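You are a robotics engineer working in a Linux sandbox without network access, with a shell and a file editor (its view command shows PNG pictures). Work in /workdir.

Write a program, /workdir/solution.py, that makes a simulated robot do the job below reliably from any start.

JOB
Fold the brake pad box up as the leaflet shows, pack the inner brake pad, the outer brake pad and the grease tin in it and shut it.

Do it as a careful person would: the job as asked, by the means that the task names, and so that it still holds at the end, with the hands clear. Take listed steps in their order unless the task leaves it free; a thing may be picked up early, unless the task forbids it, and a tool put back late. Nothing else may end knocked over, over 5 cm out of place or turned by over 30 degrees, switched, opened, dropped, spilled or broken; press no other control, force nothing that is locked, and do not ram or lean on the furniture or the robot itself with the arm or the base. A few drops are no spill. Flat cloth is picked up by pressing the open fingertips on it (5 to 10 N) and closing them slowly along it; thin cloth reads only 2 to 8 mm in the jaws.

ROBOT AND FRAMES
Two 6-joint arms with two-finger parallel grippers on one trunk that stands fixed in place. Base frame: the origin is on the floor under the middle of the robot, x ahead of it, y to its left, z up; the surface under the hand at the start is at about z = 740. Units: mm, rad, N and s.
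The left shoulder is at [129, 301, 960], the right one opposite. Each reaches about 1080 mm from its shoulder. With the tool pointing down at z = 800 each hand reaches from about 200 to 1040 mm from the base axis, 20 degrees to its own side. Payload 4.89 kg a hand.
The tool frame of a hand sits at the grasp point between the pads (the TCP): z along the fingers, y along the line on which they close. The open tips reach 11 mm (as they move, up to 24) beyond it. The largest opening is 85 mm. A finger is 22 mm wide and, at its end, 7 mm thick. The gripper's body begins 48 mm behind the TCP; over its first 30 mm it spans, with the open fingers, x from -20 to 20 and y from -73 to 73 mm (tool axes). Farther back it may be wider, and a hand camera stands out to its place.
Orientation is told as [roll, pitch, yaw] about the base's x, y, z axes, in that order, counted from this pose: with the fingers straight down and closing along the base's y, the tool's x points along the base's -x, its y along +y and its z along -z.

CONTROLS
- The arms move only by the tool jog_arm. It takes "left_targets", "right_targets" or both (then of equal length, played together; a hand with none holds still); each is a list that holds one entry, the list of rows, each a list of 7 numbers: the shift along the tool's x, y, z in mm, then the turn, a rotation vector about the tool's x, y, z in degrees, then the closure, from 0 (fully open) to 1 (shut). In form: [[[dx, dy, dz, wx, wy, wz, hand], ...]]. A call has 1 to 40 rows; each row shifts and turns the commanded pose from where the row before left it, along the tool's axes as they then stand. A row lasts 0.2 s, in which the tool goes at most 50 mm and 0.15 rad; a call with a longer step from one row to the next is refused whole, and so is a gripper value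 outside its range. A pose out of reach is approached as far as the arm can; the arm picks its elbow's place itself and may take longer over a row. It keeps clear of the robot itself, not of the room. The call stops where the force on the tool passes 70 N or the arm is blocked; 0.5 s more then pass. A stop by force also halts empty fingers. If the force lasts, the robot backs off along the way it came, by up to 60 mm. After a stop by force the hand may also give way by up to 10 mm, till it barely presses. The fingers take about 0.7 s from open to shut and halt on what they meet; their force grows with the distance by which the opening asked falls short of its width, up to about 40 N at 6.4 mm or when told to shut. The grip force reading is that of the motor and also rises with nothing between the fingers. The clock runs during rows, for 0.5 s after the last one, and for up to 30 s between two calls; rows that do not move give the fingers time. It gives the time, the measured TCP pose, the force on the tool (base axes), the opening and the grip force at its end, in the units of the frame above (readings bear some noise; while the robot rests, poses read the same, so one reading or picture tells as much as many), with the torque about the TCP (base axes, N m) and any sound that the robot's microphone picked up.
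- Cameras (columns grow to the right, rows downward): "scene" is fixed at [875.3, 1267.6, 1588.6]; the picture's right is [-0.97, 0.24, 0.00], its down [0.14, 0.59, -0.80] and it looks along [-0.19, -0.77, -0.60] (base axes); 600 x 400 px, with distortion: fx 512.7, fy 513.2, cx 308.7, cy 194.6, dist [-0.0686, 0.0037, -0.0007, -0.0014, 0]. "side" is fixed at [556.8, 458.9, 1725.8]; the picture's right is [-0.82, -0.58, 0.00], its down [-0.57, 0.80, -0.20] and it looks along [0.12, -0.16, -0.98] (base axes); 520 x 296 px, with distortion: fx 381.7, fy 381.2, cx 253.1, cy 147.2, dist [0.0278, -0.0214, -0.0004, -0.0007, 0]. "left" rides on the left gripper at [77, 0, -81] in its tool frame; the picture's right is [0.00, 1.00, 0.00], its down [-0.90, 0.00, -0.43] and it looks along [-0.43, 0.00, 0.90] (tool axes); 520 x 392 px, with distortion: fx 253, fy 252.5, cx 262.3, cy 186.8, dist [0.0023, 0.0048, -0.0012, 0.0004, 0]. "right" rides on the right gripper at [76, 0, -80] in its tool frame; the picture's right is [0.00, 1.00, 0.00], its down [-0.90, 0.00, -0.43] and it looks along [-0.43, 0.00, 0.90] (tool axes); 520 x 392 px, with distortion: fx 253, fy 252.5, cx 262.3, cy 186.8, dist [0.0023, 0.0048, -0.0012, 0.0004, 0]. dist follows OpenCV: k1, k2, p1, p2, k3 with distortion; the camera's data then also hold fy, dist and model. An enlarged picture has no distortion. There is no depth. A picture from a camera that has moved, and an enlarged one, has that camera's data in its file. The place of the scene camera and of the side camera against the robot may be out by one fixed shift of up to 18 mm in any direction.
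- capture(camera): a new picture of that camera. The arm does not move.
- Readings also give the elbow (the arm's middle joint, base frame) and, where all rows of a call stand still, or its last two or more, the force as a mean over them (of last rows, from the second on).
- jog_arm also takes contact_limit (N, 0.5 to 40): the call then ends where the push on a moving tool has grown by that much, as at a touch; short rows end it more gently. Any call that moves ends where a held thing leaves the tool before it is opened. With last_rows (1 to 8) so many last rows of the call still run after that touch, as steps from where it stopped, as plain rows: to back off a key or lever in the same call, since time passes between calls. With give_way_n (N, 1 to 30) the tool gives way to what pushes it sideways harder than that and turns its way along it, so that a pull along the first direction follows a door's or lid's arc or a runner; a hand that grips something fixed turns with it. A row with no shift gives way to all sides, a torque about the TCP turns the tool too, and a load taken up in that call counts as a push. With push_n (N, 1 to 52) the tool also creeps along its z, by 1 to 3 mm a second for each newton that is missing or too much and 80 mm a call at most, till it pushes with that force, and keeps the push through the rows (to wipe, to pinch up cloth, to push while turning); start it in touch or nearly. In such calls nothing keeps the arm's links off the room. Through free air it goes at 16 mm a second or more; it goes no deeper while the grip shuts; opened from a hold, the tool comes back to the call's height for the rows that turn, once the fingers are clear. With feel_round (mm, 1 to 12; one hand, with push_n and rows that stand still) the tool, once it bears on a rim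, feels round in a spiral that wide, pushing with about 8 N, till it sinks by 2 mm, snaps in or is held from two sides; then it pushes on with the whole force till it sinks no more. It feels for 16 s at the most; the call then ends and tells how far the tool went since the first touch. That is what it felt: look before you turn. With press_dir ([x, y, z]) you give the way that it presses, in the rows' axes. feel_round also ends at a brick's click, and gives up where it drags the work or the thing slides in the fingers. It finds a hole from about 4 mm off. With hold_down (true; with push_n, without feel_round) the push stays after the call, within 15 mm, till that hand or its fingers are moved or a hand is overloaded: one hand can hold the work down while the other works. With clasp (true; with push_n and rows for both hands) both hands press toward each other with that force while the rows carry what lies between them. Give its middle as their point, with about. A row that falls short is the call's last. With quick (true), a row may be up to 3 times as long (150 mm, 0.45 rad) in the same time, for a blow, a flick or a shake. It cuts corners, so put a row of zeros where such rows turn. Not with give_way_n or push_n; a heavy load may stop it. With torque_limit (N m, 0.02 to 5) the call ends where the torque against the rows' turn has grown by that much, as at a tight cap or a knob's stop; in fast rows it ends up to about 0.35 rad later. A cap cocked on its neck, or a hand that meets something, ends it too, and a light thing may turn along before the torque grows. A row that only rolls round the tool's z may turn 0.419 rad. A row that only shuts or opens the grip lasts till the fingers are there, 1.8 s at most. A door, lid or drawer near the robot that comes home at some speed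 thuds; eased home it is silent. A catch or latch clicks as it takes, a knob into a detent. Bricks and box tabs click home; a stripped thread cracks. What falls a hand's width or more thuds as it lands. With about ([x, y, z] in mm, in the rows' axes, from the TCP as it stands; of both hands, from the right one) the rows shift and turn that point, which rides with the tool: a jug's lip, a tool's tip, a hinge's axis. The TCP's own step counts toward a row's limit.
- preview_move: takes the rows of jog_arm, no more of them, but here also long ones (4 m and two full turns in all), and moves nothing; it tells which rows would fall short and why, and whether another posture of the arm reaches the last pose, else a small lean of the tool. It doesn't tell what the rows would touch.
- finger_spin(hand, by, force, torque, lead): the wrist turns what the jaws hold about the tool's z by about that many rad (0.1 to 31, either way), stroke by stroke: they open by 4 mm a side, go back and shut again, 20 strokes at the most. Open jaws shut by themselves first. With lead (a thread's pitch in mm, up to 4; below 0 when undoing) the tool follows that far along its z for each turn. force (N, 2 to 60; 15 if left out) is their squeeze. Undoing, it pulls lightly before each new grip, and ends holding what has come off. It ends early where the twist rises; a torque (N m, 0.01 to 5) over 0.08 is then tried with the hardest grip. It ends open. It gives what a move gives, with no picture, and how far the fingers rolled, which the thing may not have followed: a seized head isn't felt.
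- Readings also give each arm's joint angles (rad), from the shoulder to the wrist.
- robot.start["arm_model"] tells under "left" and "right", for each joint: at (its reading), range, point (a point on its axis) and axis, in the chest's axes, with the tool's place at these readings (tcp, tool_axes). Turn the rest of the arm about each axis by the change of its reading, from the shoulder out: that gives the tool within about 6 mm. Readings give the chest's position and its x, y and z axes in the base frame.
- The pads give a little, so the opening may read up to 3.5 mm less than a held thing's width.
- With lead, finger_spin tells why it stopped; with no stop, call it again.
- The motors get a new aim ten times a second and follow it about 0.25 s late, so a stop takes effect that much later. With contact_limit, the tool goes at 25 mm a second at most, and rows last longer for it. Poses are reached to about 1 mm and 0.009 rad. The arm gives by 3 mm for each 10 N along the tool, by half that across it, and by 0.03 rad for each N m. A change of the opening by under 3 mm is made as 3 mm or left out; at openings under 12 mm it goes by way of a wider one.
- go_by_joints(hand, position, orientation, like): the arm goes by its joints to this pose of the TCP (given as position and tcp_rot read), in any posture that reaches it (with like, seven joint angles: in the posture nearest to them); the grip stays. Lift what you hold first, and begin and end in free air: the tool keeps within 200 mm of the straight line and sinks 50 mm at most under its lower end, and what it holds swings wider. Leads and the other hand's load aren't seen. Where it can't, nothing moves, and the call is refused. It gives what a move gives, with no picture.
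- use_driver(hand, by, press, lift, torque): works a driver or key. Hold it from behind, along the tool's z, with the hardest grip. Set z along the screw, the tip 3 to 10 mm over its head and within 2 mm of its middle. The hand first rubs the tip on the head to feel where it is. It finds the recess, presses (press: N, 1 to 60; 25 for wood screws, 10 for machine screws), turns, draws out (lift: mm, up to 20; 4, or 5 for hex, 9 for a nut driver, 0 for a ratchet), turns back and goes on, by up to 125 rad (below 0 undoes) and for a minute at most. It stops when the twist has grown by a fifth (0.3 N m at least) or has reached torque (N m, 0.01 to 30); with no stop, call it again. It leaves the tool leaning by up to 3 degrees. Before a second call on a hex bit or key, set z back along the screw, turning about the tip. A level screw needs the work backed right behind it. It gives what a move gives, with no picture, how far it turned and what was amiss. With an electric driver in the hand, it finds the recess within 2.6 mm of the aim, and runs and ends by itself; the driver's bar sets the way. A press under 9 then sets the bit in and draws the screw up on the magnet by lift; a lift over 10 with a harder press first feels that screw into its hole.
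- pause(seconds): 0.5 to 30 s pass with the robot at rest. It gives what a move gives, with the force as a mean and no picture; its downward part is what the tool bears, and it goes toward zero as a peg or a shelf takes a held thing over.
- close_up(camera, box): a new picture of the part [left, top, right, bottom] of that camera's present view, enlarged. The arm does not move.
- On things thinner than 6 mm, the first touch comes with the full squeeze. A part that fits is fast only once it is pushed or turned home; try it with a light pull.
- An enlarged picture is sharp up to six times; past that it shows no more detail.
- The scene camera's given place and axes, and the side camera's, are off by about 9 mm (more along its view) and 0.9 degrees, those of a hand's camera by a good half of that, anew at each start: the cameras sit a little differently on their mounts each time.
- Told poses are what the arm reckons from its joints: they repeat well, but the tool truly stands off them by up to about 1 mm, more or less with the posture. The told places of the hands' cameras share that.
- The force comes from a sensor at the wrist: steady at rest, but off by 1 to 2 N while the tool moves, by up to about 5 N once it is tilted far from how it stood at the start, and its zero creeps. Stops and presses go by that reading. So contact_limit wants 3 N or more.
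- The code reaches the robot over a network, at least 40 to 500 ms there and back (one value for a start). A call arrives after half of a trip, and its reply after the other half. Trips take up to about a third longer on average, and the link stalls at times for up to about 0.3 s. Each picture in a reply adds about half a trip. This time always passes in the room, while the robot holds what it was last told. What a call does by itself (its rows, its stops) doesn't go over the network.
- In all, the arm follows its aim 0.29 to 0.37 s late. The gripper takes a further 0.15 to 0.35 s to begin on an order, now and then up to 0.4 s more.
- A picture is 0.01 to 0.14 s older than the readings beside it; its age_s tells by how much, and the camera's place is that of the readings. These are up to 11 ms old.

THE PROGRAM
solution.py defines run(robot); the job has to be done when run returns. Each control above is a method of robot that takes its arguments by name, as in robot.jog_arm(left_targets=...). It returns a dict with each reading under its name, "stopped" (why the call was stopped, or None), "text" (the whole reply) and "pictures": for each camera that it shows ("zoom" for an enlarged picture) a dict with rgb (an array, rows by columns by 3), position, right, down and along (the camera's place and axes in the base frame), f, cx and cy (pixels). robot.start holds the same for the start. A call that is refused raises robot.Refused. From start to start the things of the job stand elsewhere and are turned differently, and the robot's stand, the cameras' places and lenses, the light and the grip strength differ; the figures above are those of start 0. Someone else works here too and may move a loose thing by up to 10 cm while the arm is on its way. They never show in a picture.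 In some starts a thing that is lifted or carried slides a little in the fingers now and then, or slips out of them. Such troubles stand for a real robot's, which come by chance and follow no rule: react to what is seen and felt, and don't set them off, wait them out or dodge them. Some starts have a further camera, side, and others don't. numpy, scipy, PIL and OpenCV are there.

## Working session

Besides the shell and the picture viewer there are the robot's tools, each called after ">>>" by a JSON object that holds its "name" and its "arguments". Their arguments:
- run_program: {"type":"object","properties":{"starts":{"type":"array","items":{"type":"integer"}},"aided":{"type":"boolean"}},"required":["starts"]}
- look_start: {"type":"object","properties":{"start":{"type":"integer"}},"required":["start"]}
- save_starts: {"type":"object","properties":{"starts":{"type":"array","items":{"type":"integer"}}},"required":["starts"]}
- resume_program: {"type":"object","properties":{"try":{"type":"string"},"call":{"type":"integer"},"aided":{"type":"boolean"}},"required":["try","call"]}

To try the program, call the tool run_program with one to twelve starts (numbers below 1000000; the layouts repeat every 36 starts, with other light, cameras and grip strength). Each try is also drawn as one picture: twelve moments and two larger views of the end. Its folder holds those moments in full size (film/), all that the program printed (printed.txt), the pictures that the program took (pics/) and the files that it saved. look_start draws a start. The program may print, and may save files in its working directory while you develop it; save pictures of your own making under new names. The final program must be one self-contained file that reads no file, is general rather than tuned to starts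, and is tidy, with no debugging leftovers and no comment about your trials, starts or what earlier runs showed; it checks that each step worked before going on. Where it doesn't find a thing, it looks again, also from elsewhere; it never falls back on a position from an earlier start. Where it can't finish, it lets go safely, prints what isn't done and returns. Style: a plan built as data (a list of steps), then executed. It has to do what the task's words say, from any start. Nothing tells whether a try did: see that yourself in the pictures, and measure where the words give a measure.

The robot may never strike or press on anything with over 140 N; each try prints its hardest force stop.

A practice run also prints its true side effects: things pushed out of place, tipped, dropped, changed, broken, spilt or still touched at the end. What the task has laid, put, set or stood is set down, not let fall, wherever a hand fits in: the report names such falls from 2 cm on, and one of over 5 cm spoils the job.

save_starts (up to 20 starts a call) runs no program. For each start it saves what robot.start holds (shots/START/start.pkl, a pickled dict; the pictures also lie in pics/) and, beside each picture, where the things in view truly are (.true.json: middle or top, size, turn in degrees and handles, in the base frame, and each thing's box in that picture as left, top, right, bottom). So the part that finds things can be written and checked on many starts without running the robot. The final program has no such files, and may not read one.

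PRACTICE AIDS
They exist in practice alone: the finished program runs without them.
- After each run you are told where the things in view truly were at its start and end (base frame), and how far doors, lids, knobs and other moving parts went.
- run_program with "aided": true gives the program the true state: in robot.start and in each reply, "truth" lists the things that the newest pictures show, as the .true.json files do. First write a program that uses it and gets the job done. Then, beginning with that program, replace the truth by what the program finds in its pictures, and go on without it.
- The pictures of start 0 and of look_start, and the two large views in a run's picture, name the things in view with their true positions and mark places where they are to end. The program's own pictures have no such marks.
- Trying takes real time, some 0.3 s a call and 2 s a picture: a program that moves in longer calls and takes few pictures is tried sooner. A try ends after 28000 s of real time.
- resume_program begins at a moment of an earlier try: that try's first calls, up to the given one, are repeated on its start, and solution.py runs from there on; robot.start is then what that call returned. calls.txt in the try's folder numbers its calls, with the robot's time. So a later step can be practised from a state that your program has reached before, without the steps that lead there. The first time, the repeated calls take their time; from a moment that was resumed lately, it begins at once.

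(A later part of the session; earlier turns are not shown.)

View /workdir/tmp/sc0.png

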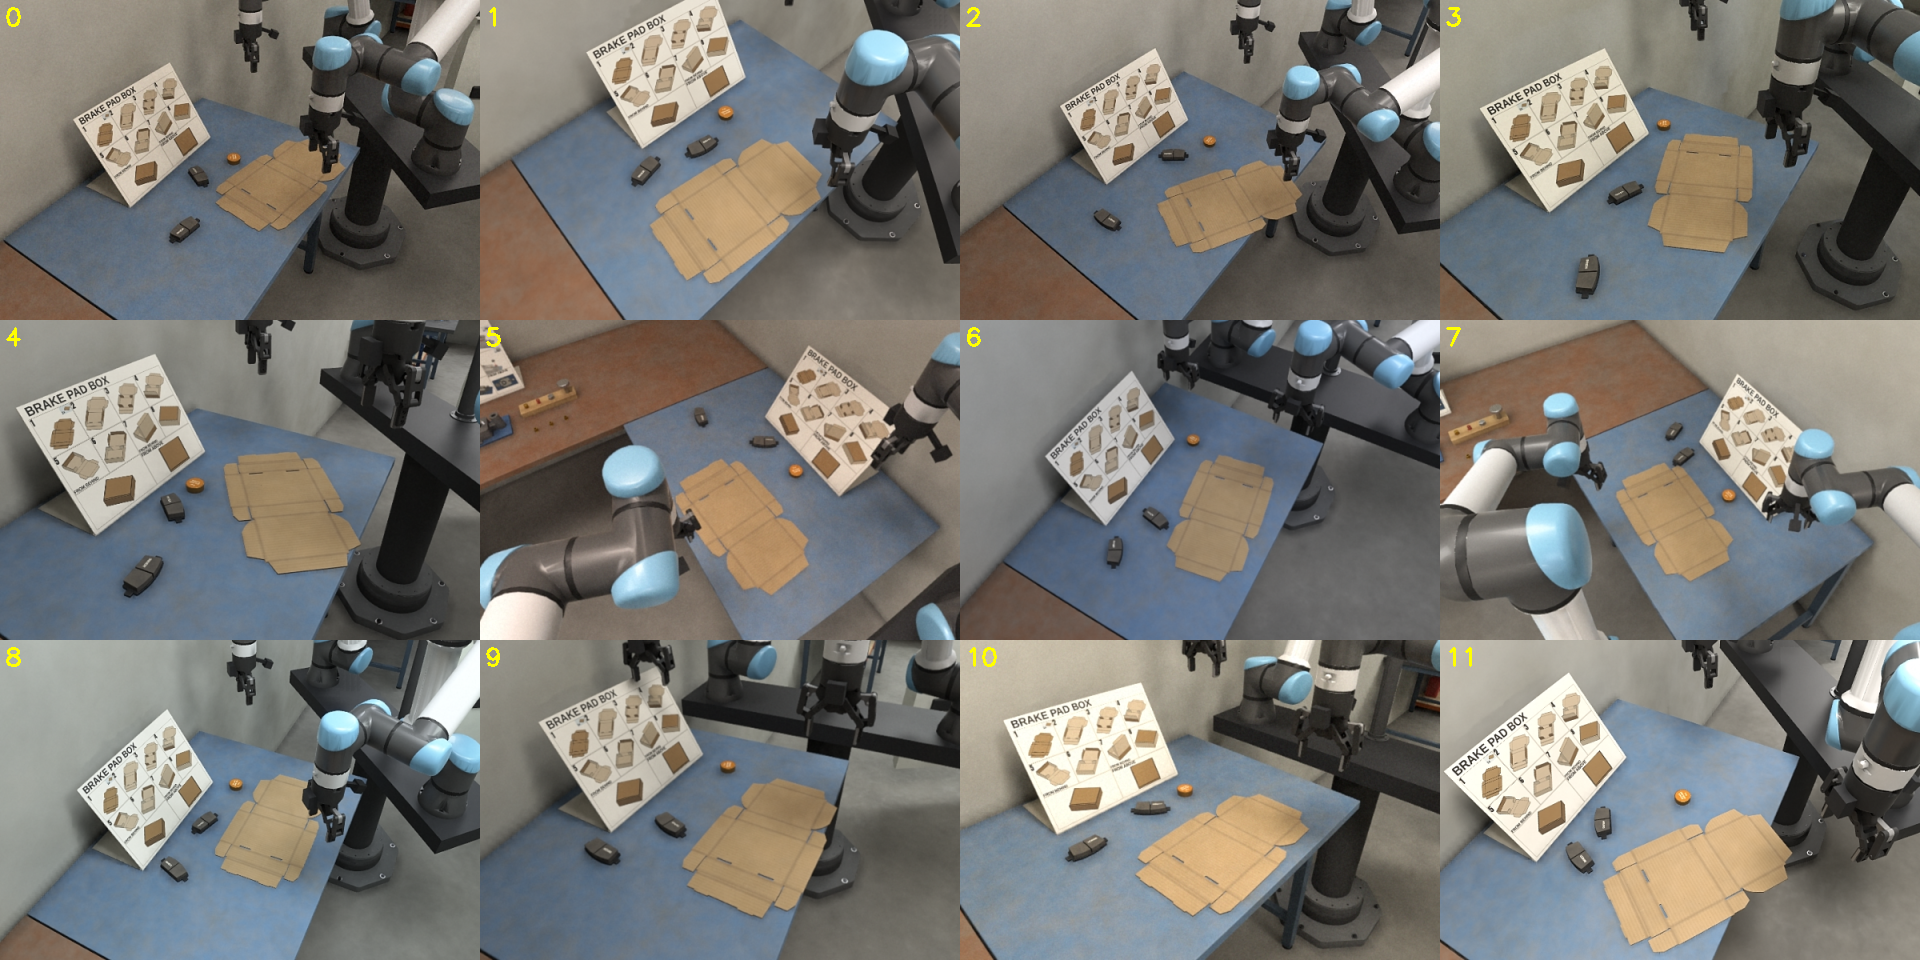

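View /workdir/tmp/sc1.png

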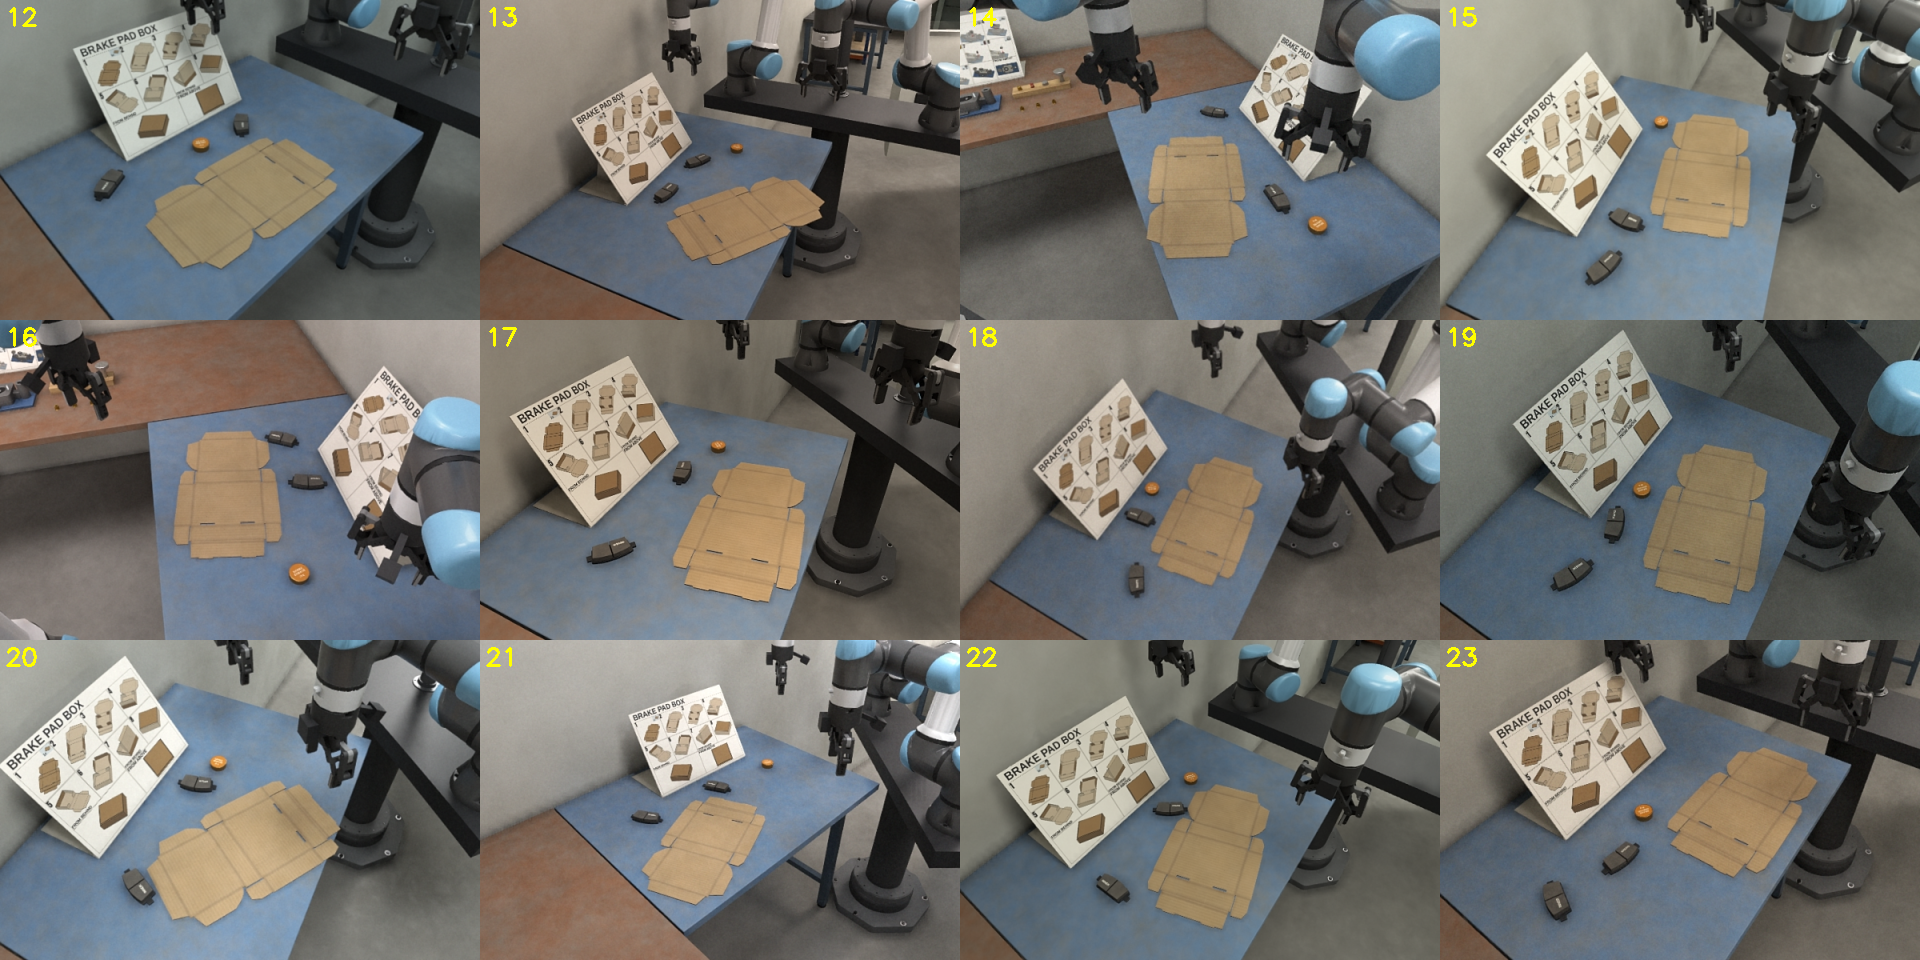

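View /workdir/tmp/sc2.png

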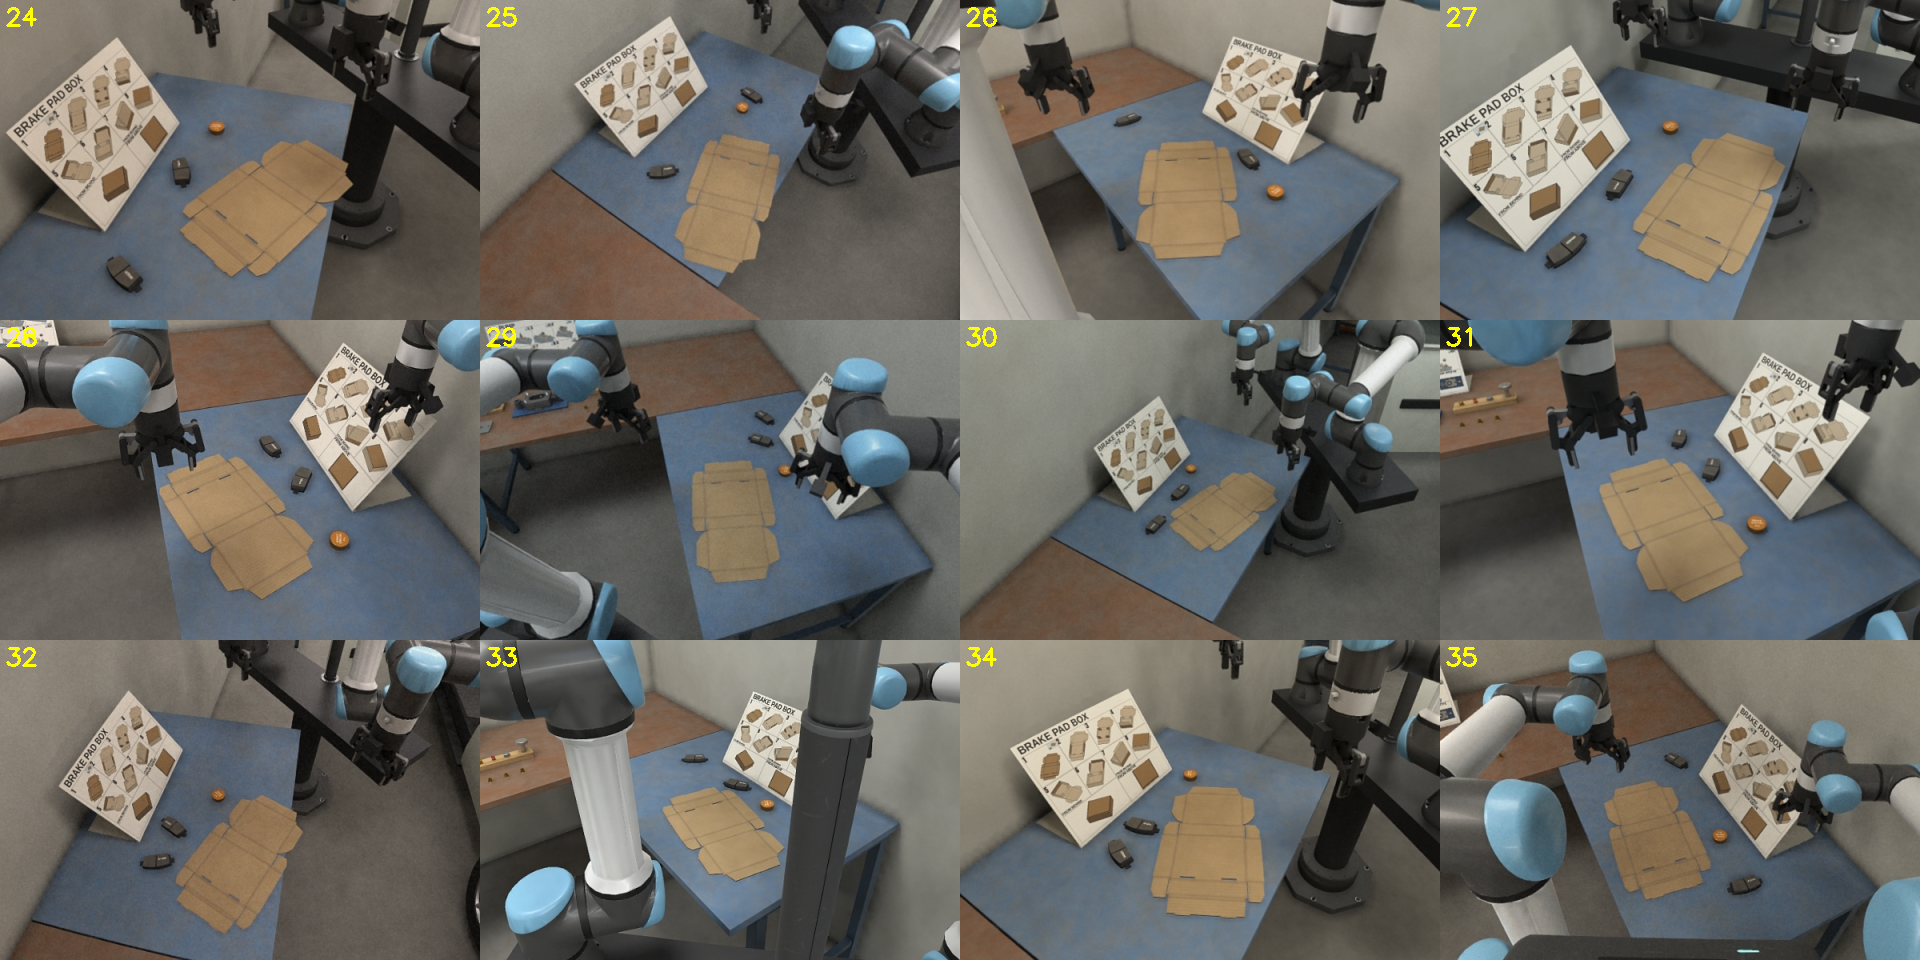

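```bash
cd /workdir; cat > solution.py <<'E'
import numpy as np, cv2, json
def run(robot):
    print(robot.start.get('truth'))
    def cu(cam,box,name):
        r=robot.close_up(camera=cam,box=box)
        p=r['pictures']['zoom']
        cv2.imwrite(name+'.png',p['rgb'][:,:,::-1])
        print(name,{k:(v if k!='rgb' else v.shape) for k,v in p.items()})
        print(r['text'])
    cu('scene',[0,30,270,280],'leaf')
    cu('scene',[30,110,130,210],'leaf1')
    cu('scene',[90,70,190,170],'leaf2')
    cu('scene',[140,40,240,140],'leaf3')
    cu('scene',[60,160,160,260],'leaf4')
    cu('scene',[120,120,220,220],'leaf5')
    cu('scene',[170,90,270,190],'leaf6')
    cu('scene',[270,150,470,330],'blank')
E
```

```text
(no output)
```

>>> {"name": "run_program", "arguments": {"starts": [4], "aided": true}}

```text
start 4: the program ran to its end; ended at 2 s after 8 calls; force stops 0; side effects: none; picture: runs/003_start4/film.png
truly, at the start (base frame, mm): brake pad box middle [597.0, 137.0, 741.0], turned -7.0 degrees; inner brake pad middle [951.0, 353.0, 749.0], turned 51.0 degrees; brake pad box inside top [597.0, 138.0, 743.0], turned -7.0 degrees; outer brake pad middle [870.0, 158.0, 749.0], turned 98.0 degrees; grease tin middle [806.0, 88.0, 749.0], turned 138.0 degrees; brake pad box inner wall middle [578.0, -7.0, 741.0], turned to 0.0 degrees (shut 90.0, open 0.0); brake pad box wall top middle [581.0, 17.0, 741.0], turned to -0.0 degrees (shut 90.0, open 0.0); brake pad box front wall middle [585.0, 42.0, 741.0], turned to -0.0 degrees (shut 90.0, open 0.0); brake pad box right front ear middle [696.0, 25.0, 741.0], turned to -0.0 degrees (shut 90.0, open 0.0); brake pad box left lid wing middle [519.0, 338.0, 741.0], turned to 0.0 degrees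 (shut 90.0, open 0.0); brake pad box left front ear middle [472.0, 54.0, 741.0], turned to -0.0 degrees (shut 90.0, open 0.0); brake pad box lid flap middle [632.0, 407.0, 741.0], turned to 0.0 degrees (shut 90.0, open 0.0); brake pad box lid middle [621.0, 321.0, 741.0], turned to 0.0 degrees (shut 90.0, open 0.0); brake pad box right side middle [709.0, 122.0, 741.0], turned to 0.0 degrees (shut 90.0, open 0.0); brake pad box left back ear middle [497.0, 246.0, 741.0], turned to 0.0 degrees (shut 90.0, open 0.0); brake pad box back wall middle [609.0, 232.0, 741.0], turned to -0.0 degrees (shut 90.0, open 0.0)
truly, at the end (base frame, mm): brake pad box middle [597.0, 137.0, 741.0], turned -7.0 degrees; inner brake pad middle [951.0, 353.0, 749.0], turned 51.0 degrees; brake pad box inside top [597.0, 138.0, 743.0], turned -7.0 degrees; outer brake pad middle [870.0, 158.0, 749.0], turned 98.0 degrees; grease tin middle [806.0, 88.0, 749.0], turned 138.0 degrees; brake pad box inner wall middle [578.0, -7.0, 741.0], turned to 0.0 degrees (shut 90.0, open 0.0); brake pad box wall top middle [581.0, 17.0, 741.0], turned to -0.0 degrees (shut 90.0, open 0.0); brake pad box front wall middle [585.0, 42.0, 741.0], turned to -0.0 degrees (shut 90.0, open 0.0); brake pad box right front ear middle [696.0, 25.0, 741.0], turned to -0.0 degrees (shut 90.0, open 0.0); brake pad box left lid wing middle [519.0, 338.0, 741.0], turned to 0.0 degrees (shut 90.0, open 0.0); brake pad box left front ear middle [472.0, 54.0, 741.0], turned to -0.0 degrees (shut 90.0, open 0.0); brake pad box lid flap middle [632.0, 407.0, 741.0], turned to 0.0 degrees (shut 90.0, open 0.0); brake pad box lid middle [621.0, 321.0, 741.0], turned to 0.0 degrees (shut 90.0, open 0.0); brake pad box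 right side middle [709.0, 122.0, 741.0], turned to 0.0 degrees (shut 90.0, open 0.0); brake pad box left back ear middle [497.0, 246.0, 741.0], turned to 0.0 degrees (shut 90.0, open 0.0); brake pad box back wall middle [609.0, 232.0, 741.0], turned to -0.0 degrees (shut 90.0, open 0.0)
truly, parts that move: brake pad box inner wall turns from 90 (shut) to 0 (open) degrees: 0 at the start, 0 to 0 on the way, 0 at the end; brake pad box wall top turns from 90 (shut) to 0 (open) degrees: -0 at the start, -0 to -0 on the way, -0 at the end; brake pad box front wall turns from 90 (shut) to 0 (open) degrees: -0 at the start, -0 to -0 on the way, -0 at the end; brake pad box right front ear turns from 90 (shut) to 0 (open) degrees: -0 at the start, -0 to -0 on the way, -0 at the end; brake pad box left lid wing turns from 90 (shut) to 0 (open) degrees: 0 at the start, 0 to 0 on the way, 0 at the end; brake pad box left front ear turns from 90 (shut) to 0 (open) degrees: -0 at the start, -0 to -0 on the way, -0 at the end; brake pad box lid flap turns from 90 (shut) to 0 (open) degrees: 0 at the start, 0 to 0 on the way, 0 at the end; brake pad box lid turns from 90 (shut) to 0 (open) degrees: 0 at the start, 0 to 0 on the way, 0 at the end
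, 'shut_open': [90.0, 0.0]}]
leaf {'position': array([ 922.2,  886.6, 1315.6]), 'right': array([-0.9586,  0.2848,  0.    ]), 'down': array([ 0.1538,  0.5177, -0.8416]), 'along': array([-0.2397, -0.8068, -0.5401]), 'f': 764.0, 'cx': 499.4, 'cy': 260.6, 'age_s': 0.026, 'rgb': (396, 600, 3)}
1.54 times; it has an f, cx and cy of its own
leaf1 {'position': array([ 922.2,  886.6, 1315.6]), 'right': array([-0.9586,  0.2848,  0.    ]), 'down': array([ 0.1538,  0.5177, -0.8416]), 'along': array([-0.2397, -0.8068, -0.5401]), 'f': 1928.9, 'cx': 1200.7, 'cy': 334.3, 'age_s': 0.056, 'rgb': (396, 600, 3)}
3.88 times; it has an f, cx and cy of its own
leaf2 {'position': array([ 922.2,  886.6, 1315.6]), 'right': array([-0.9586,  0.2848,  0.    ]), 'down': array([ 0.1538,  0.5177, -0.8416]), 'along': array([-0.2397, -0.8068, -0.5401]), 'f': 1935.5, 'cx': 963.3, 'cy': 491.5, 'age_s': 0.029, 'rgb': (396, 600, 3)}
3.89 times; it has an f, cx and cy of its own
leaf3 {'position': array([ 922.2,  886.6, 1315.6]), 'right': array([-0.9586,  0.2848,  0.    ]), 'down': array([ 0.1538,  0.5177, -0.8416]), 'along': array([-0.2397, -0.8068, -0.5401]), 'f': 1933.9, 'cx': 765.4, 'cy': 607.8, 'age_s': 0.025, 'rgb': (396, 600, 3)}
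3.89 times; it has an f, cx and cy of its own
leaf4 {'position': array([ 922.2,  886.6, 1315.6]), 'right': array([-0.9586,  0.2848,  0.    ]), 'down': array([ 0.1538,  0.5177, -0.8416]), 'along': array([-0.2397, -0.8068, -0.5401]), 'f': 1937.2, 'cx': 1082.9, 'cy': 136.3, 'age_s': 0.032, 'rgb': (396, 600, 3)}
3.89 times; it has an f, cx and cy of its own
leaf5 {'position': array([ 922.2,  886.6, 1315.6]), 'right': array([-0.9586,  0.2848,  0.    ]), 'down': array([ 0.1538,  0.5177, -0.8416]), 'along': array([-0.2397, -0.8068, -0.5401]), 'f': 1950.4, 'cx': 847.4, 'cy': 295.0, 'age_s': 0.051, 'rgb': (396, 600, 3)}
3.92 times; it has an f, cx and cy of its own
leaf6 {'position': array([ 922.2,  886.6, 1315.6]), 'right': array([-0.9586,  0.2848,  0.    ]), 'down': array([ 0.1538,  0.5177, -0.8416]), 'along': array([-0.2397, -0.8068, -0.5401]), 'f': 1957.2, 'cx': 650.6, 'cy': 413.7, 'age_s': 0.024, 'rgb': (396, 600, 3)}
3.93 times; it has an f, cx and cy of its own
blank {'position': array([ 922.2,  886.6, 1315.6]), 'right': array([-0.9586,  0.2848,  0.    ]), 'down': array([ 0.1538,  0.5177, -0.8416]), 'along': array([-0.2397, -0.8068, -0.5401]), 'f': 1081.3, 'cx': 164.3, 'cy': 97.5, 'age_s': 0.031, 'rgb': (396, 600, 3)}
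2.17 times; it has an f, cx and cy of its own
```

```bash
cd /workdir; ls -R runs/003_start4 | head -50; cd runs/003_start4; python3 -c "
import cv2,numpy as np
I=[cv2.imread(f'leaf{i}.png') for i in range(1,7)]
cv2.imwrite('/workdir/tmp/leaf.png',np.vstack([np.hstack(I[:3]),np.hstack(I[3:])]))
"; head -c 6000 printed.txt
```

```text
runs/003_start4:
blank.png
calls.txt
film
film.png
leaf.png
leaf1.png
leaf2.png
leaf3.png
leaf4.png
leaf5.png
leaf6.png
pics
printed.txt
solution.py

runs/003_start4/film:
00_0s.png
01_0s.png
02_0s.png
03_0s.png
04_0s.png
05_0s.png
06_2s.png
07_2s.png
08_2s.png
09_2s.png
10_2s.png
11_2s.png

runs/003_start4/pics:
000_left.json
000_left.png
000_right.json
000_right.png
000_scene.json
000_scene.png
000_side.json
000_side.png
001_zoom.json
001_zoom.png
002_zoom.json
002_zoom.png
003_zoom.json
003_zoom.png
004_zoom.json
004_zoom.png
005_zoom.json
005_zoom.png
006_zoom.json
[{'name': 'brake pad box', 'centre': [597.0, 137.0, 741.0], 'size': [183.0, 148.0, 3.0], 'yaw': -7.0, 'tilt': 0, 'foot_top_z': [740.0, 743.0]}, {'name': 'inner brake pad', 'centre': [951.0, 353.0, 749.0], 'size': [108.0, 45.0, 18.0], 'yaw': 51.0, 'tilt': 0, 'foot_top_z': [740.0, 758.0]}, {'name': 'brake pad box inside', 'top': [597.0, 138.0, 743.0], 'size': [156.0, 111.0], 'yaw': -7.0}, {'name': 'outer brake pad', 'centre': [870.0, 158.0, 749.0], 'size': [108.0, 45.0, 18.0], 'yaw': 98.0, 'tilt': 0, 'foot_top_z': [740.0, 758.0]}, {'name': 'grease tin', 'centre': [806.0, 88.0, 749.0], 'size': [46.0, 46.0, 18.0], 'yaw': 138.0, 'tilt': 0, 'foot_top_z': [740.0, 758.0]}, {'name': 'brake pad box inner wall', 'centre': [578.0, -7.0, 741.0], 'handles': [[577.0, -20.0, 741.0]], 'moves': 'turns', 'axis': [-0.99, 0.13, 0.0], 'pivot': [581.0, 14.0, 741.0], 'now': 0.0, 'shut_open': [90.0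, 0.0]}, {'name': 'brake pad box wall top', 'centre': [581.0, 17.0, 741.0], 'moves': 'turns', 'axis': [-0.99, 0.13, 0.0], 'pivot': [582.0, 21.0, 741.0], 'now': -0.0, 'shut_open': [90.0, 0.0]}, {'name': 'brake pad box front wall', 'centre': [585.0, 42.0, 741.0], 'moves': 'turns', 'axis': [-0.99, 0.13, 0.0], 'pivot': [587.0, 63.0, 741.0], 'now': -0.0, 'shut_open': [90.0, 0.0]}, {'name': 'brake pad box right front ear', 'centre': [696.0, 25.0, 741.0], 'handles': [[689.0, 5.0, 741.0]], 'moves': 'turns', 'axis': [-0.99, 0.13, 0.0], 'pivot': [701.0, 52.0, 741.0], 'now': -0.0, 'shut_open': [90.0, 0.0]}, {'name': 'brake pad box left lid wing', 'centre': [519.0, 338.0, 741.0], 'handles': [[510.0, 348.0, 741.0]], 'moves': 'turns', 'axis': [0.13, 0.99, 0.0], 'pivot': [535.0, 333.0, 741.0], 'now': 0.0, 'shut_open': [90.0, 0.0]}, {'name': 'brake pad box left front ear', 'centre': [472.0, 54.0, 741.0], 'handles': [[478.0, 33.0, 741.0]], 'moves': 'turns', 'axis': [-0.99, 0.13, 0.0], 'pivot': [475.0, 81.0, 741.0], 'now': -0.0, 'shut_open': [90.0, 0.0]}, {'name': 'brake pad box lid flap', 'centre': [632.0, 407.0, 741.0], 'handles': [[634.0, 416.0, 741.0]], 'moves': 'turns', 'axis': [0.99, -0.13, 0.0], 'pivot': [630.0, 390.0, 741.0], 'now': 0.0, 'shut_open': [90.0, 0.0]}, {'name': 'brake pad box lid', 'centre': [621.0, 321.0, 741.0], 'moves': 'turns', 'axis': [0.99, -0.13, 0.0], 'pivot': [612.0, 253.0, 741.0], 'now': 0.0, 'shut_open': [90.0, 0.0]}, {'name': 'brake pad box right side', 'centre': [709.0, 122.0, 741.0], 'moves': 'turns', 'axis': [-0.13, -0.99, 0.0], 'pivot': [688.0, 125.0, 741.0], 'now': 0.0, 'shut_open': [90.0, 0.0]}, {'name': 'brake pad box left back ear', 'centre': [497.0, 246.0, 741.0], 'handles': [[508.0, 262.0, 741.0]], 'moves': 'turns', 'axis': [0.99, -0.13, 0.0], 'pivot':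 [493.0, 222.0, 741.0], 'now': 0.0, 'shut_open': [90.0, 0.0]}, {'name': 'brake pad box back wall', 'centre': [609.0, 232.0, 741.0], 'moves': 'turns', 'axis': [0.99, -0.13, 0.0], 'pivot': [607.0, 210.0, 741.0], 'now': -0.0, 'shut_open': [90.0, 0.0]}]
leaf {'position': array([ 922.2,  886.6, 1315.6]), 'right': array([-0.9586,  0.2848,  0.    ]), 'down': array([ 0.1538,  0.5177, -0.8416]), 'along': array([-0.2397, -0.8068, -0.5401]), 'f': 764.0, 'cx': 499.4, 'cy': 260.6, 'age_s': 0.026, 'rgb': (396, 600, 3)}
1.54 times; it has an f, cx and cy of its own
leaf1 {'position': array([ 922.2,  886.6, 1315.6]), 'right': array([-0.9586,  0.2848,  0.    ]), 'down': array([ 0.1538,  0.5177, -0.8416]), 'along': array([-0.2397, -0.8068, -0.5401]), 'f': 1928.9, 'cx': 1200.7, 'cy': 334.3, 'age_s': 0.056, 'rgb': (396, 600, 3)}
3.88 times; it has an f, cx and cy of its own
leaf2 {'position': array([ 922.2,  886.6, 1315.6]), 'right': array([-0.9586,  0.2848,  0.    ]), 'down': array([ 0.1538,  0.5177, -0.8416]), 'along': array([-0.2397, -0.8068, -0.5401]), 'f': 1935.5, 'cx': 963.3, 'cy': 491.5, 'age_s': 0.029, 'rgb': (396, 600, 3)}
3.89 times; it has an f, cx and cy of its own
leaf3 {'position': array([ 922.2,  886.6, 1315.6]), 'right': array([-0.9586,  0.2848,  0.    ]), 'down': array([ 0.1538,  0.5177, -0.8416]), 'along': array([-0.2397, -0.8068, -0.5401]), 'f': 1933.9, 'cx': 765.4, 'cy': 607.8, 'age_s': 0.025, 'rgb': (396, 600, 3)}
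3.89 times; it has an f, cx and cy of its own
leaf4 {'position': array([ 922.2,  886.6, 1315.6]), 'right': array([-0.9586,  0.2848,  0.    ]), 'down': array([ 0.1538,  0.5177, -0.8416]), 'along': array([-0.2397, -0.8068, -0.5401]), 'f': 1937.2, 'cx': 1082.9, 'cy': 136.3, 'age_s': 0.032, 'rgb': (396, 600, 3)}
3.89 times; it has an f, cx and cy of its own
leaf5 {'position': array([ 922.2,  886.6, 1315.6]), 'right': array([-0.9586,  0.2848,  0.    ]), 'down': array([ 0.1538,  0.5177, -0.8416]), 'along': array([-0.2397, -0.8068, -0.5401]), 'f': 1950.4, 'cx': 847.4, 'cy': 295.0, 'age_s': 0.051, 'rgb': (396, 600, 3)}
3.92 times; it has an f, cx and cy of its own
leaf6 {'position': array([ 922.2,  886.6, 1315.6]), 'right': array([-0.9586,  0.2848,  0.    ]), 'down': array([ 0.1538,  0.5177, -0.8416]), 'along': array([-0.2397, -0.8068, -0.5401]), 'f': 1957.2, 'cx': 650.6, 'cy': 413.7, 'age_s': 0.024, 'rgb': (396, 600, 3)}
3.93 times; it has an f, cx and cy of its own
blank {'position': array([ 922.2,  886.6, 1315.6]), 'right': array([-0.9586,  0.2848,  0.    ]), 'down': array([ 0.1538,  0.5177, -0.8416]), 'along': array([-0.2397, -0.8068, -0.5401]), 'f': 1081.3, 'cx': 164.3, 'cy': 97.5, 'age_s': 0.031, 'rgb': (396, 600, 3)}
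2.17 times; it has an f, cx and cy of its own
```

View /workdir/tmp/leaf.png

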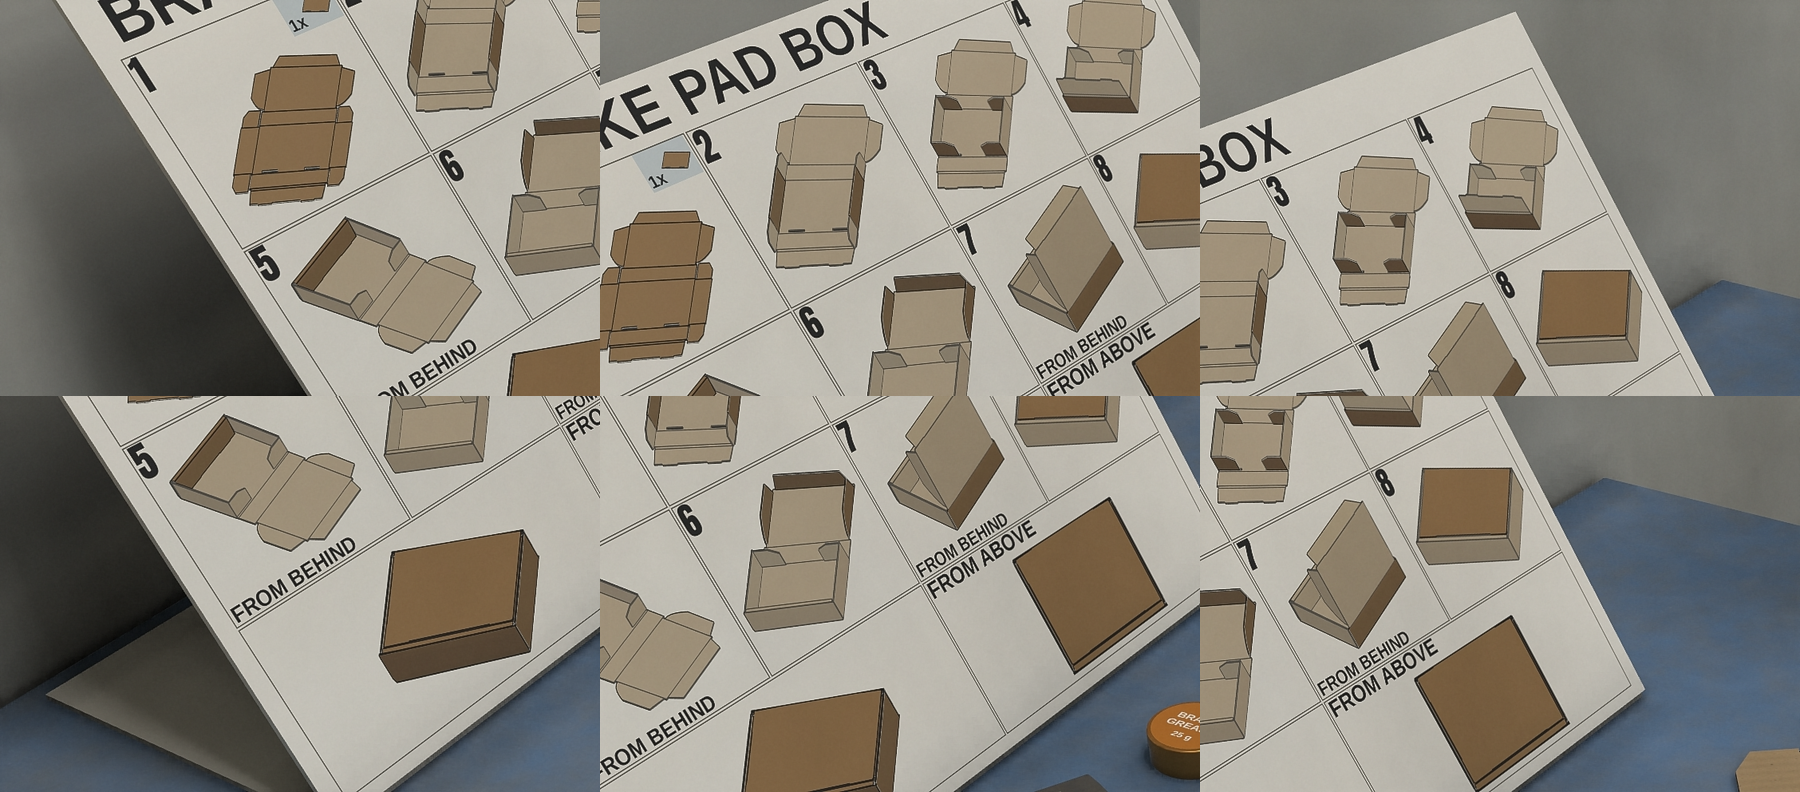

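```bash
cd /workdir; cat > tmp/geo.py <<'E'
import json,pickle,numpy as np,collections
acc=collections.defaultdict(lambda: collections.defaultdict(list))
cnt=collections.Counter()
out={}
for s in range(36):
    st=pickle.load(open(f'shots/{s}/start.pkl','rb'))
    T={}
    for c in st['pictures']:
        for x in json.load(open(f'shots/{s}/pics/000_{c}.true.json'))['things']: T[x['name']]=x
    b=T['brake pad box']
    # direction to the back from lid & inner wall
    names=[n for n in ['brake pad box lid flap','brake pad box lid'] if n in T]
    p1=np.array(T[names[0]]['centre'][:2]); p0=np.array(T['brake pad box inner wall']['centre'][:2])
    v=(p1-p0)/np.linalg.norm(p1-p0); u=np.array([v[1],-v[0]])
    c=np.array(b['centre'][:2])
    out[s]=(c.tolist(),float(np.degrees(np.arctan2(u[1],u[0]))))
    for n,x in T.items():
        if 'box' not in n: continue
        cnt[n]+=1
        for k in ['centre','pivot','top']:
            if k in x:
                d=np.array(x[k][:2])-c; acc[n][k].append([d@u,d@v,x[k][2]])
        if 'handles' in x:
            d=np.array(x['handles'][0][:2])-c; acc[n]['h'].append([d@u,d@v,x['handles'][0][2]])
        if 'axis' in x:
            d=np.array(x['axis'][:2]); acc[n]['axis'].append([d@u,d@v,0])
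    print(s,b['yaw'],round(out[s][1],1),end=' | ')
print()
for n in sorted(acc):
    print(n,cnt[n],{k:(np.round(np.mean(v,0),2).tolist(),np.round(np.std(v,0),1).max()) for k,v in acc[n].items()})
json.dump(out,open('tmp/boxposes.json','w'))
E
python3 tmp/geo.py
```

```text
0 125.0 125.0 | Traceback (most recent call last):
  File "/workdir/tmp/geo.py", line 13, in <module>
    p1=np.array(T[names[0]]['centre'][:2]); p0=np.array(T['brake pad box inner wall']['centre'][:2])
                                                        ~^^^^^^^^^^^^^^^^^^^^^^^^^^^^
KeyError: 'brake pad box inner wall'
```

```bash
cd /workdir; python3 - <<'E'
s=open('tmp/geo.py').read()
a=s.index("    names=[n"); b=s.index("    c=np.array(b['centre']")
s=s[:a]+'''    y=np.radians(b['yaw']); u=np.array([np.cos(y),np.sin(y)]); v=np.array([-u[1],u[0]])
'''+s[b:]
open('tmp/geo.py','w').write(s)
E
python3 tmp/geo.py
```

```text
0 125.0 125.0 | 1 129.0 129.0 | 2 106.0 106.0 | 3 -20.0 -20.0 | 4 -7.0 -7.0 | 5 95.0 95.0 | 6 -81.0 -81.0 | 7 132.0 132.0 | 8 137.0 137.0 | 9 86.0 86.0 | 10 91.0 91.0 | 11 100.0 100.0 | 12 -94.0 -94.0 | 13 54.0 54.0 | 14 114.0 114.0 | 15 145.0 145.0 | 16 -56.0 -56.0 | 17 144.0 144.0 | 18 142.0 142.0 | 19 150.0 150.0 | 20 -78.0 -78.0 | 21 -20.0 -20.0 | 22 107.0 107.0 | 23 91.0 91.0 | 24 108.0 108.0 | 25 -28.0 -28.0 | 26 99.0 99.0 | 27 86.0 86.0 | 28 107.0 107.0 | 29 124.0 124.0 | 30 119.0 119.0 | 31 93.0 93.0 | 32 113.0 113.0 | 33 125.0 125.0 | 34 162.0 162.0 | 35 -52.0 -52.0 | 
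box leaflet 15 {'centre': ([-144.48, -16.47, 873.0], np.float64(358.4))}
brake pad box 36 {'centre': ([0.0, 0.0, 741.0], np.float64(0.0))}
brake pad box back wall 34 {'centre': ([0.03, 95.75, 741.0], np.float64(0.6)), 'pivot': ([0.0, 74.14, 741.0], np.float64(0.5)), 'axis': ([1.0, -0.0, 0.0], np.float64(0.0))}
brake pad box front wall 30 {'centre': ([-0.15, -95.76, 741.0], np.float64(0.5)), 'pivot': ([-0.11, -74.09, 741.0], np.float64(0.7)), 'axis': ([-1.0, 0.0, 0.0], np.float64(0.0))}
brake pad box inner wall 14 {'centre': ([-0.33, -145.04, 741.0], np.float64(0.5)), 'pivot': ([-0.26, -123.93, 741.0], np.float64(0.4)), 'h': ([-0.21, -158.14, 741.0], np.float64(0.5)), 'axis': ([-1.0, 0.0, 0.0], np.float64(0.0))}
brake pad box inside 36 {'top': ([-0.07, 1.62, 743.0], np.float64(0.5))}
brake pad box left back ear 30 {'centre': ([-112.93, 95.29, 741.0], np.float64(0.7)), 'pivot': ([-113.75, 70.75, 741.0], np.float64(0.7)), 'h': ([-104.1, 113.18, 741.0], np.float64(0.6)), 'axis': ([1.0, -0.0, 0.0], np.float64(0.0))}
brake pad box left front ear 9 {'centre': ([-113.0, -97.7, 741.0], np.float64(0.6)), 'pivot': ([-113.74, -70.62, 741.0], np.float64(0.4)), 'h': ([-104.2, -118.41, 741.0], np.float64(0.6)), 'axis': ([-1.0, 0.0, 0.0], np.float64(0.0))}
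brake pad box left lid wing 32 {'centre': ([-103.06, 189.09, 741.0], np.float64(1.1)), 'pivot': ([-86.88, 186.4, 741.0], np.float64(1.1)), 'h': ([-113.89, 198.69, 741.0], np.float64(1.1)), 'axis': ([0.0, 1.0, 0.0], np.float64(0.0))}
brake pad box left side 19 {'centre': ([-113.15, 0.08, 741.0], np.float64(0.5)), 'pivot': ([-91.66, -0.01, 741.0], np.float64(0.5)), 'axis': ([-0.0, 1.0, 0.0], np.float64(0.0))}
brake pad box lid 30 {'centre': ([0.12, 186.2, 741.0], np.float64(0.9)), 'pivot': ([0.12, 117.08, 741.0], np.float64(0.7)), 'axis': ([1.0, -0.0, 0.0], np.float64(0.0))}
brake pad box lid flap 25 {'centre': ([-0.02, 272.17, 741.0], np.float64(1.4)), 'pivot': ([-0.01, 254.99, 741.0], np.float64(1.3)), 'h': ([0.09, 281.88, 741.0], np.float64(1.4)), 'axis': ([1.0, -0.0, 0.0], np.float64(0.0))}
brake pad box right back ear 29 {'centre': ([112.87, 95.02, 741.0], np.float64(0.6)), 'pivot': ([113.65, 70.69, 741.0], np.float64(0.7)), 'h': ([108.73, 113.14, 741.0], np.float64(0.6)), 'axis': ([1.0, -0.0, 0.0], np.float64(0.0))}
brake pad box right front ear 33 {'centre': ([112.78, -97.94, 741.0], np.float64(0.7)), 'pivot': ([113.65, -70.87, 741.0], np.float64(0.6)), 'h': ([108.56, -118.87, 741.0], np.float64(0.7)), 'axis': ([-1.0, 0.0, 0.0], np.float64(0.0))}
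brake pad box right lid wing 27 {'centre': ([103.37, 188.94, 741.0], np.float64(1.0)), 'pivot': ([87.12, 186.15, 741.0], np.float64(1.0)), 'h': ([114.16, 198.41, 741.0], np.float64(1.0)), 'axis': ([-0.0, -1.0, 0.0], np.float64(0.0))}
brake pad box right side 31 {'centre': ([113.07, -0.08, 741.0], np.float64(0.7)), 'pivot': ([91.48, -0.18, 741.0], np.float64(0.6)), 'axis': ([-0.0, -1.0, 0.0], np.float64(0.0))}
brake pad box wall top 18 {'centre': ([-0.28, -120.55, 741.0], np.float64(0.6)), 'pivot': ([-0.3, -116.98, 741.0], np.float64(0.5)), 'axis': ([-1.0, 0.0, 0.0], np.float64(0.0))}
```

```bash
cd /workdir; cat > tmp/top.py <<'E'
import json,pickle,numpy as np,cv2
def project(p,P):
    d=P-p['position']; z=d@p['along']; x=d@p['right']/z; y=d@p['down']/z
    if 'dist' in p:
        k1,k2,p1,p2,k3=p['dist']; r2=x*x+y*y; f=1+k1*r2+k2*r2*r2+k3*r2**3
        x,y=x*f+2*p1*x*y+p2*(r2+2*x*x), y*f+p1*(r2+2*y*y)+2*p2*x*y
        bad=(z<=0)|(r2>2.2)
    else: bad=z<=0
    u=p['f']*x+p['cx']; v=p.get('fy',p['f'])*y+p['cy']
    u[bad]=-100
    return u,v
if __name__=='__main__':
  ims=[]
  for s in range(36):
    st=pickle.load(open(f'shots/{s}/start.pkl','rb'))
    X,Y=np.meshgrid(np.arange(1300,0,-4.),np.arange(800,-800,-4.),indexing='ij')
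    P=np.stack([X,Y,X*0+741],-1)
    out=None
    for c in ['scene','side']:
        p=st['pictures'][c]; u,v=project(p,P)
        im=cv2.remap(p['rgb'][:,:,::-1].copy(),u.astype('f4'),v.astype('f4'),cv2.INTER_LINEAR)
        out=im if out is None else np.where(out.sum(-1,keepdims=True)==0,im,out)
    out=np.ascontiguousarray(out)
    for y in (420,-420): cv2.circle(out,((800-y)//4,(1300-60)//4),920//4,(0,255,0),1)
    cv2.putText(out,str(s),(5,25),0,0.8,(0,255,255),2)
    ims.append(out)
  for k in range(2):
    L=ims[k*18:k*18+18]+[ims[0]*0]*2
    cv2.imwrite(f'tmp/top{k}.png',np.vstack([np.hstack(L[r*5:r*5+5]) for r in range(4)]))
E
python3 tmp/top.py
```

```text
(no output)
```

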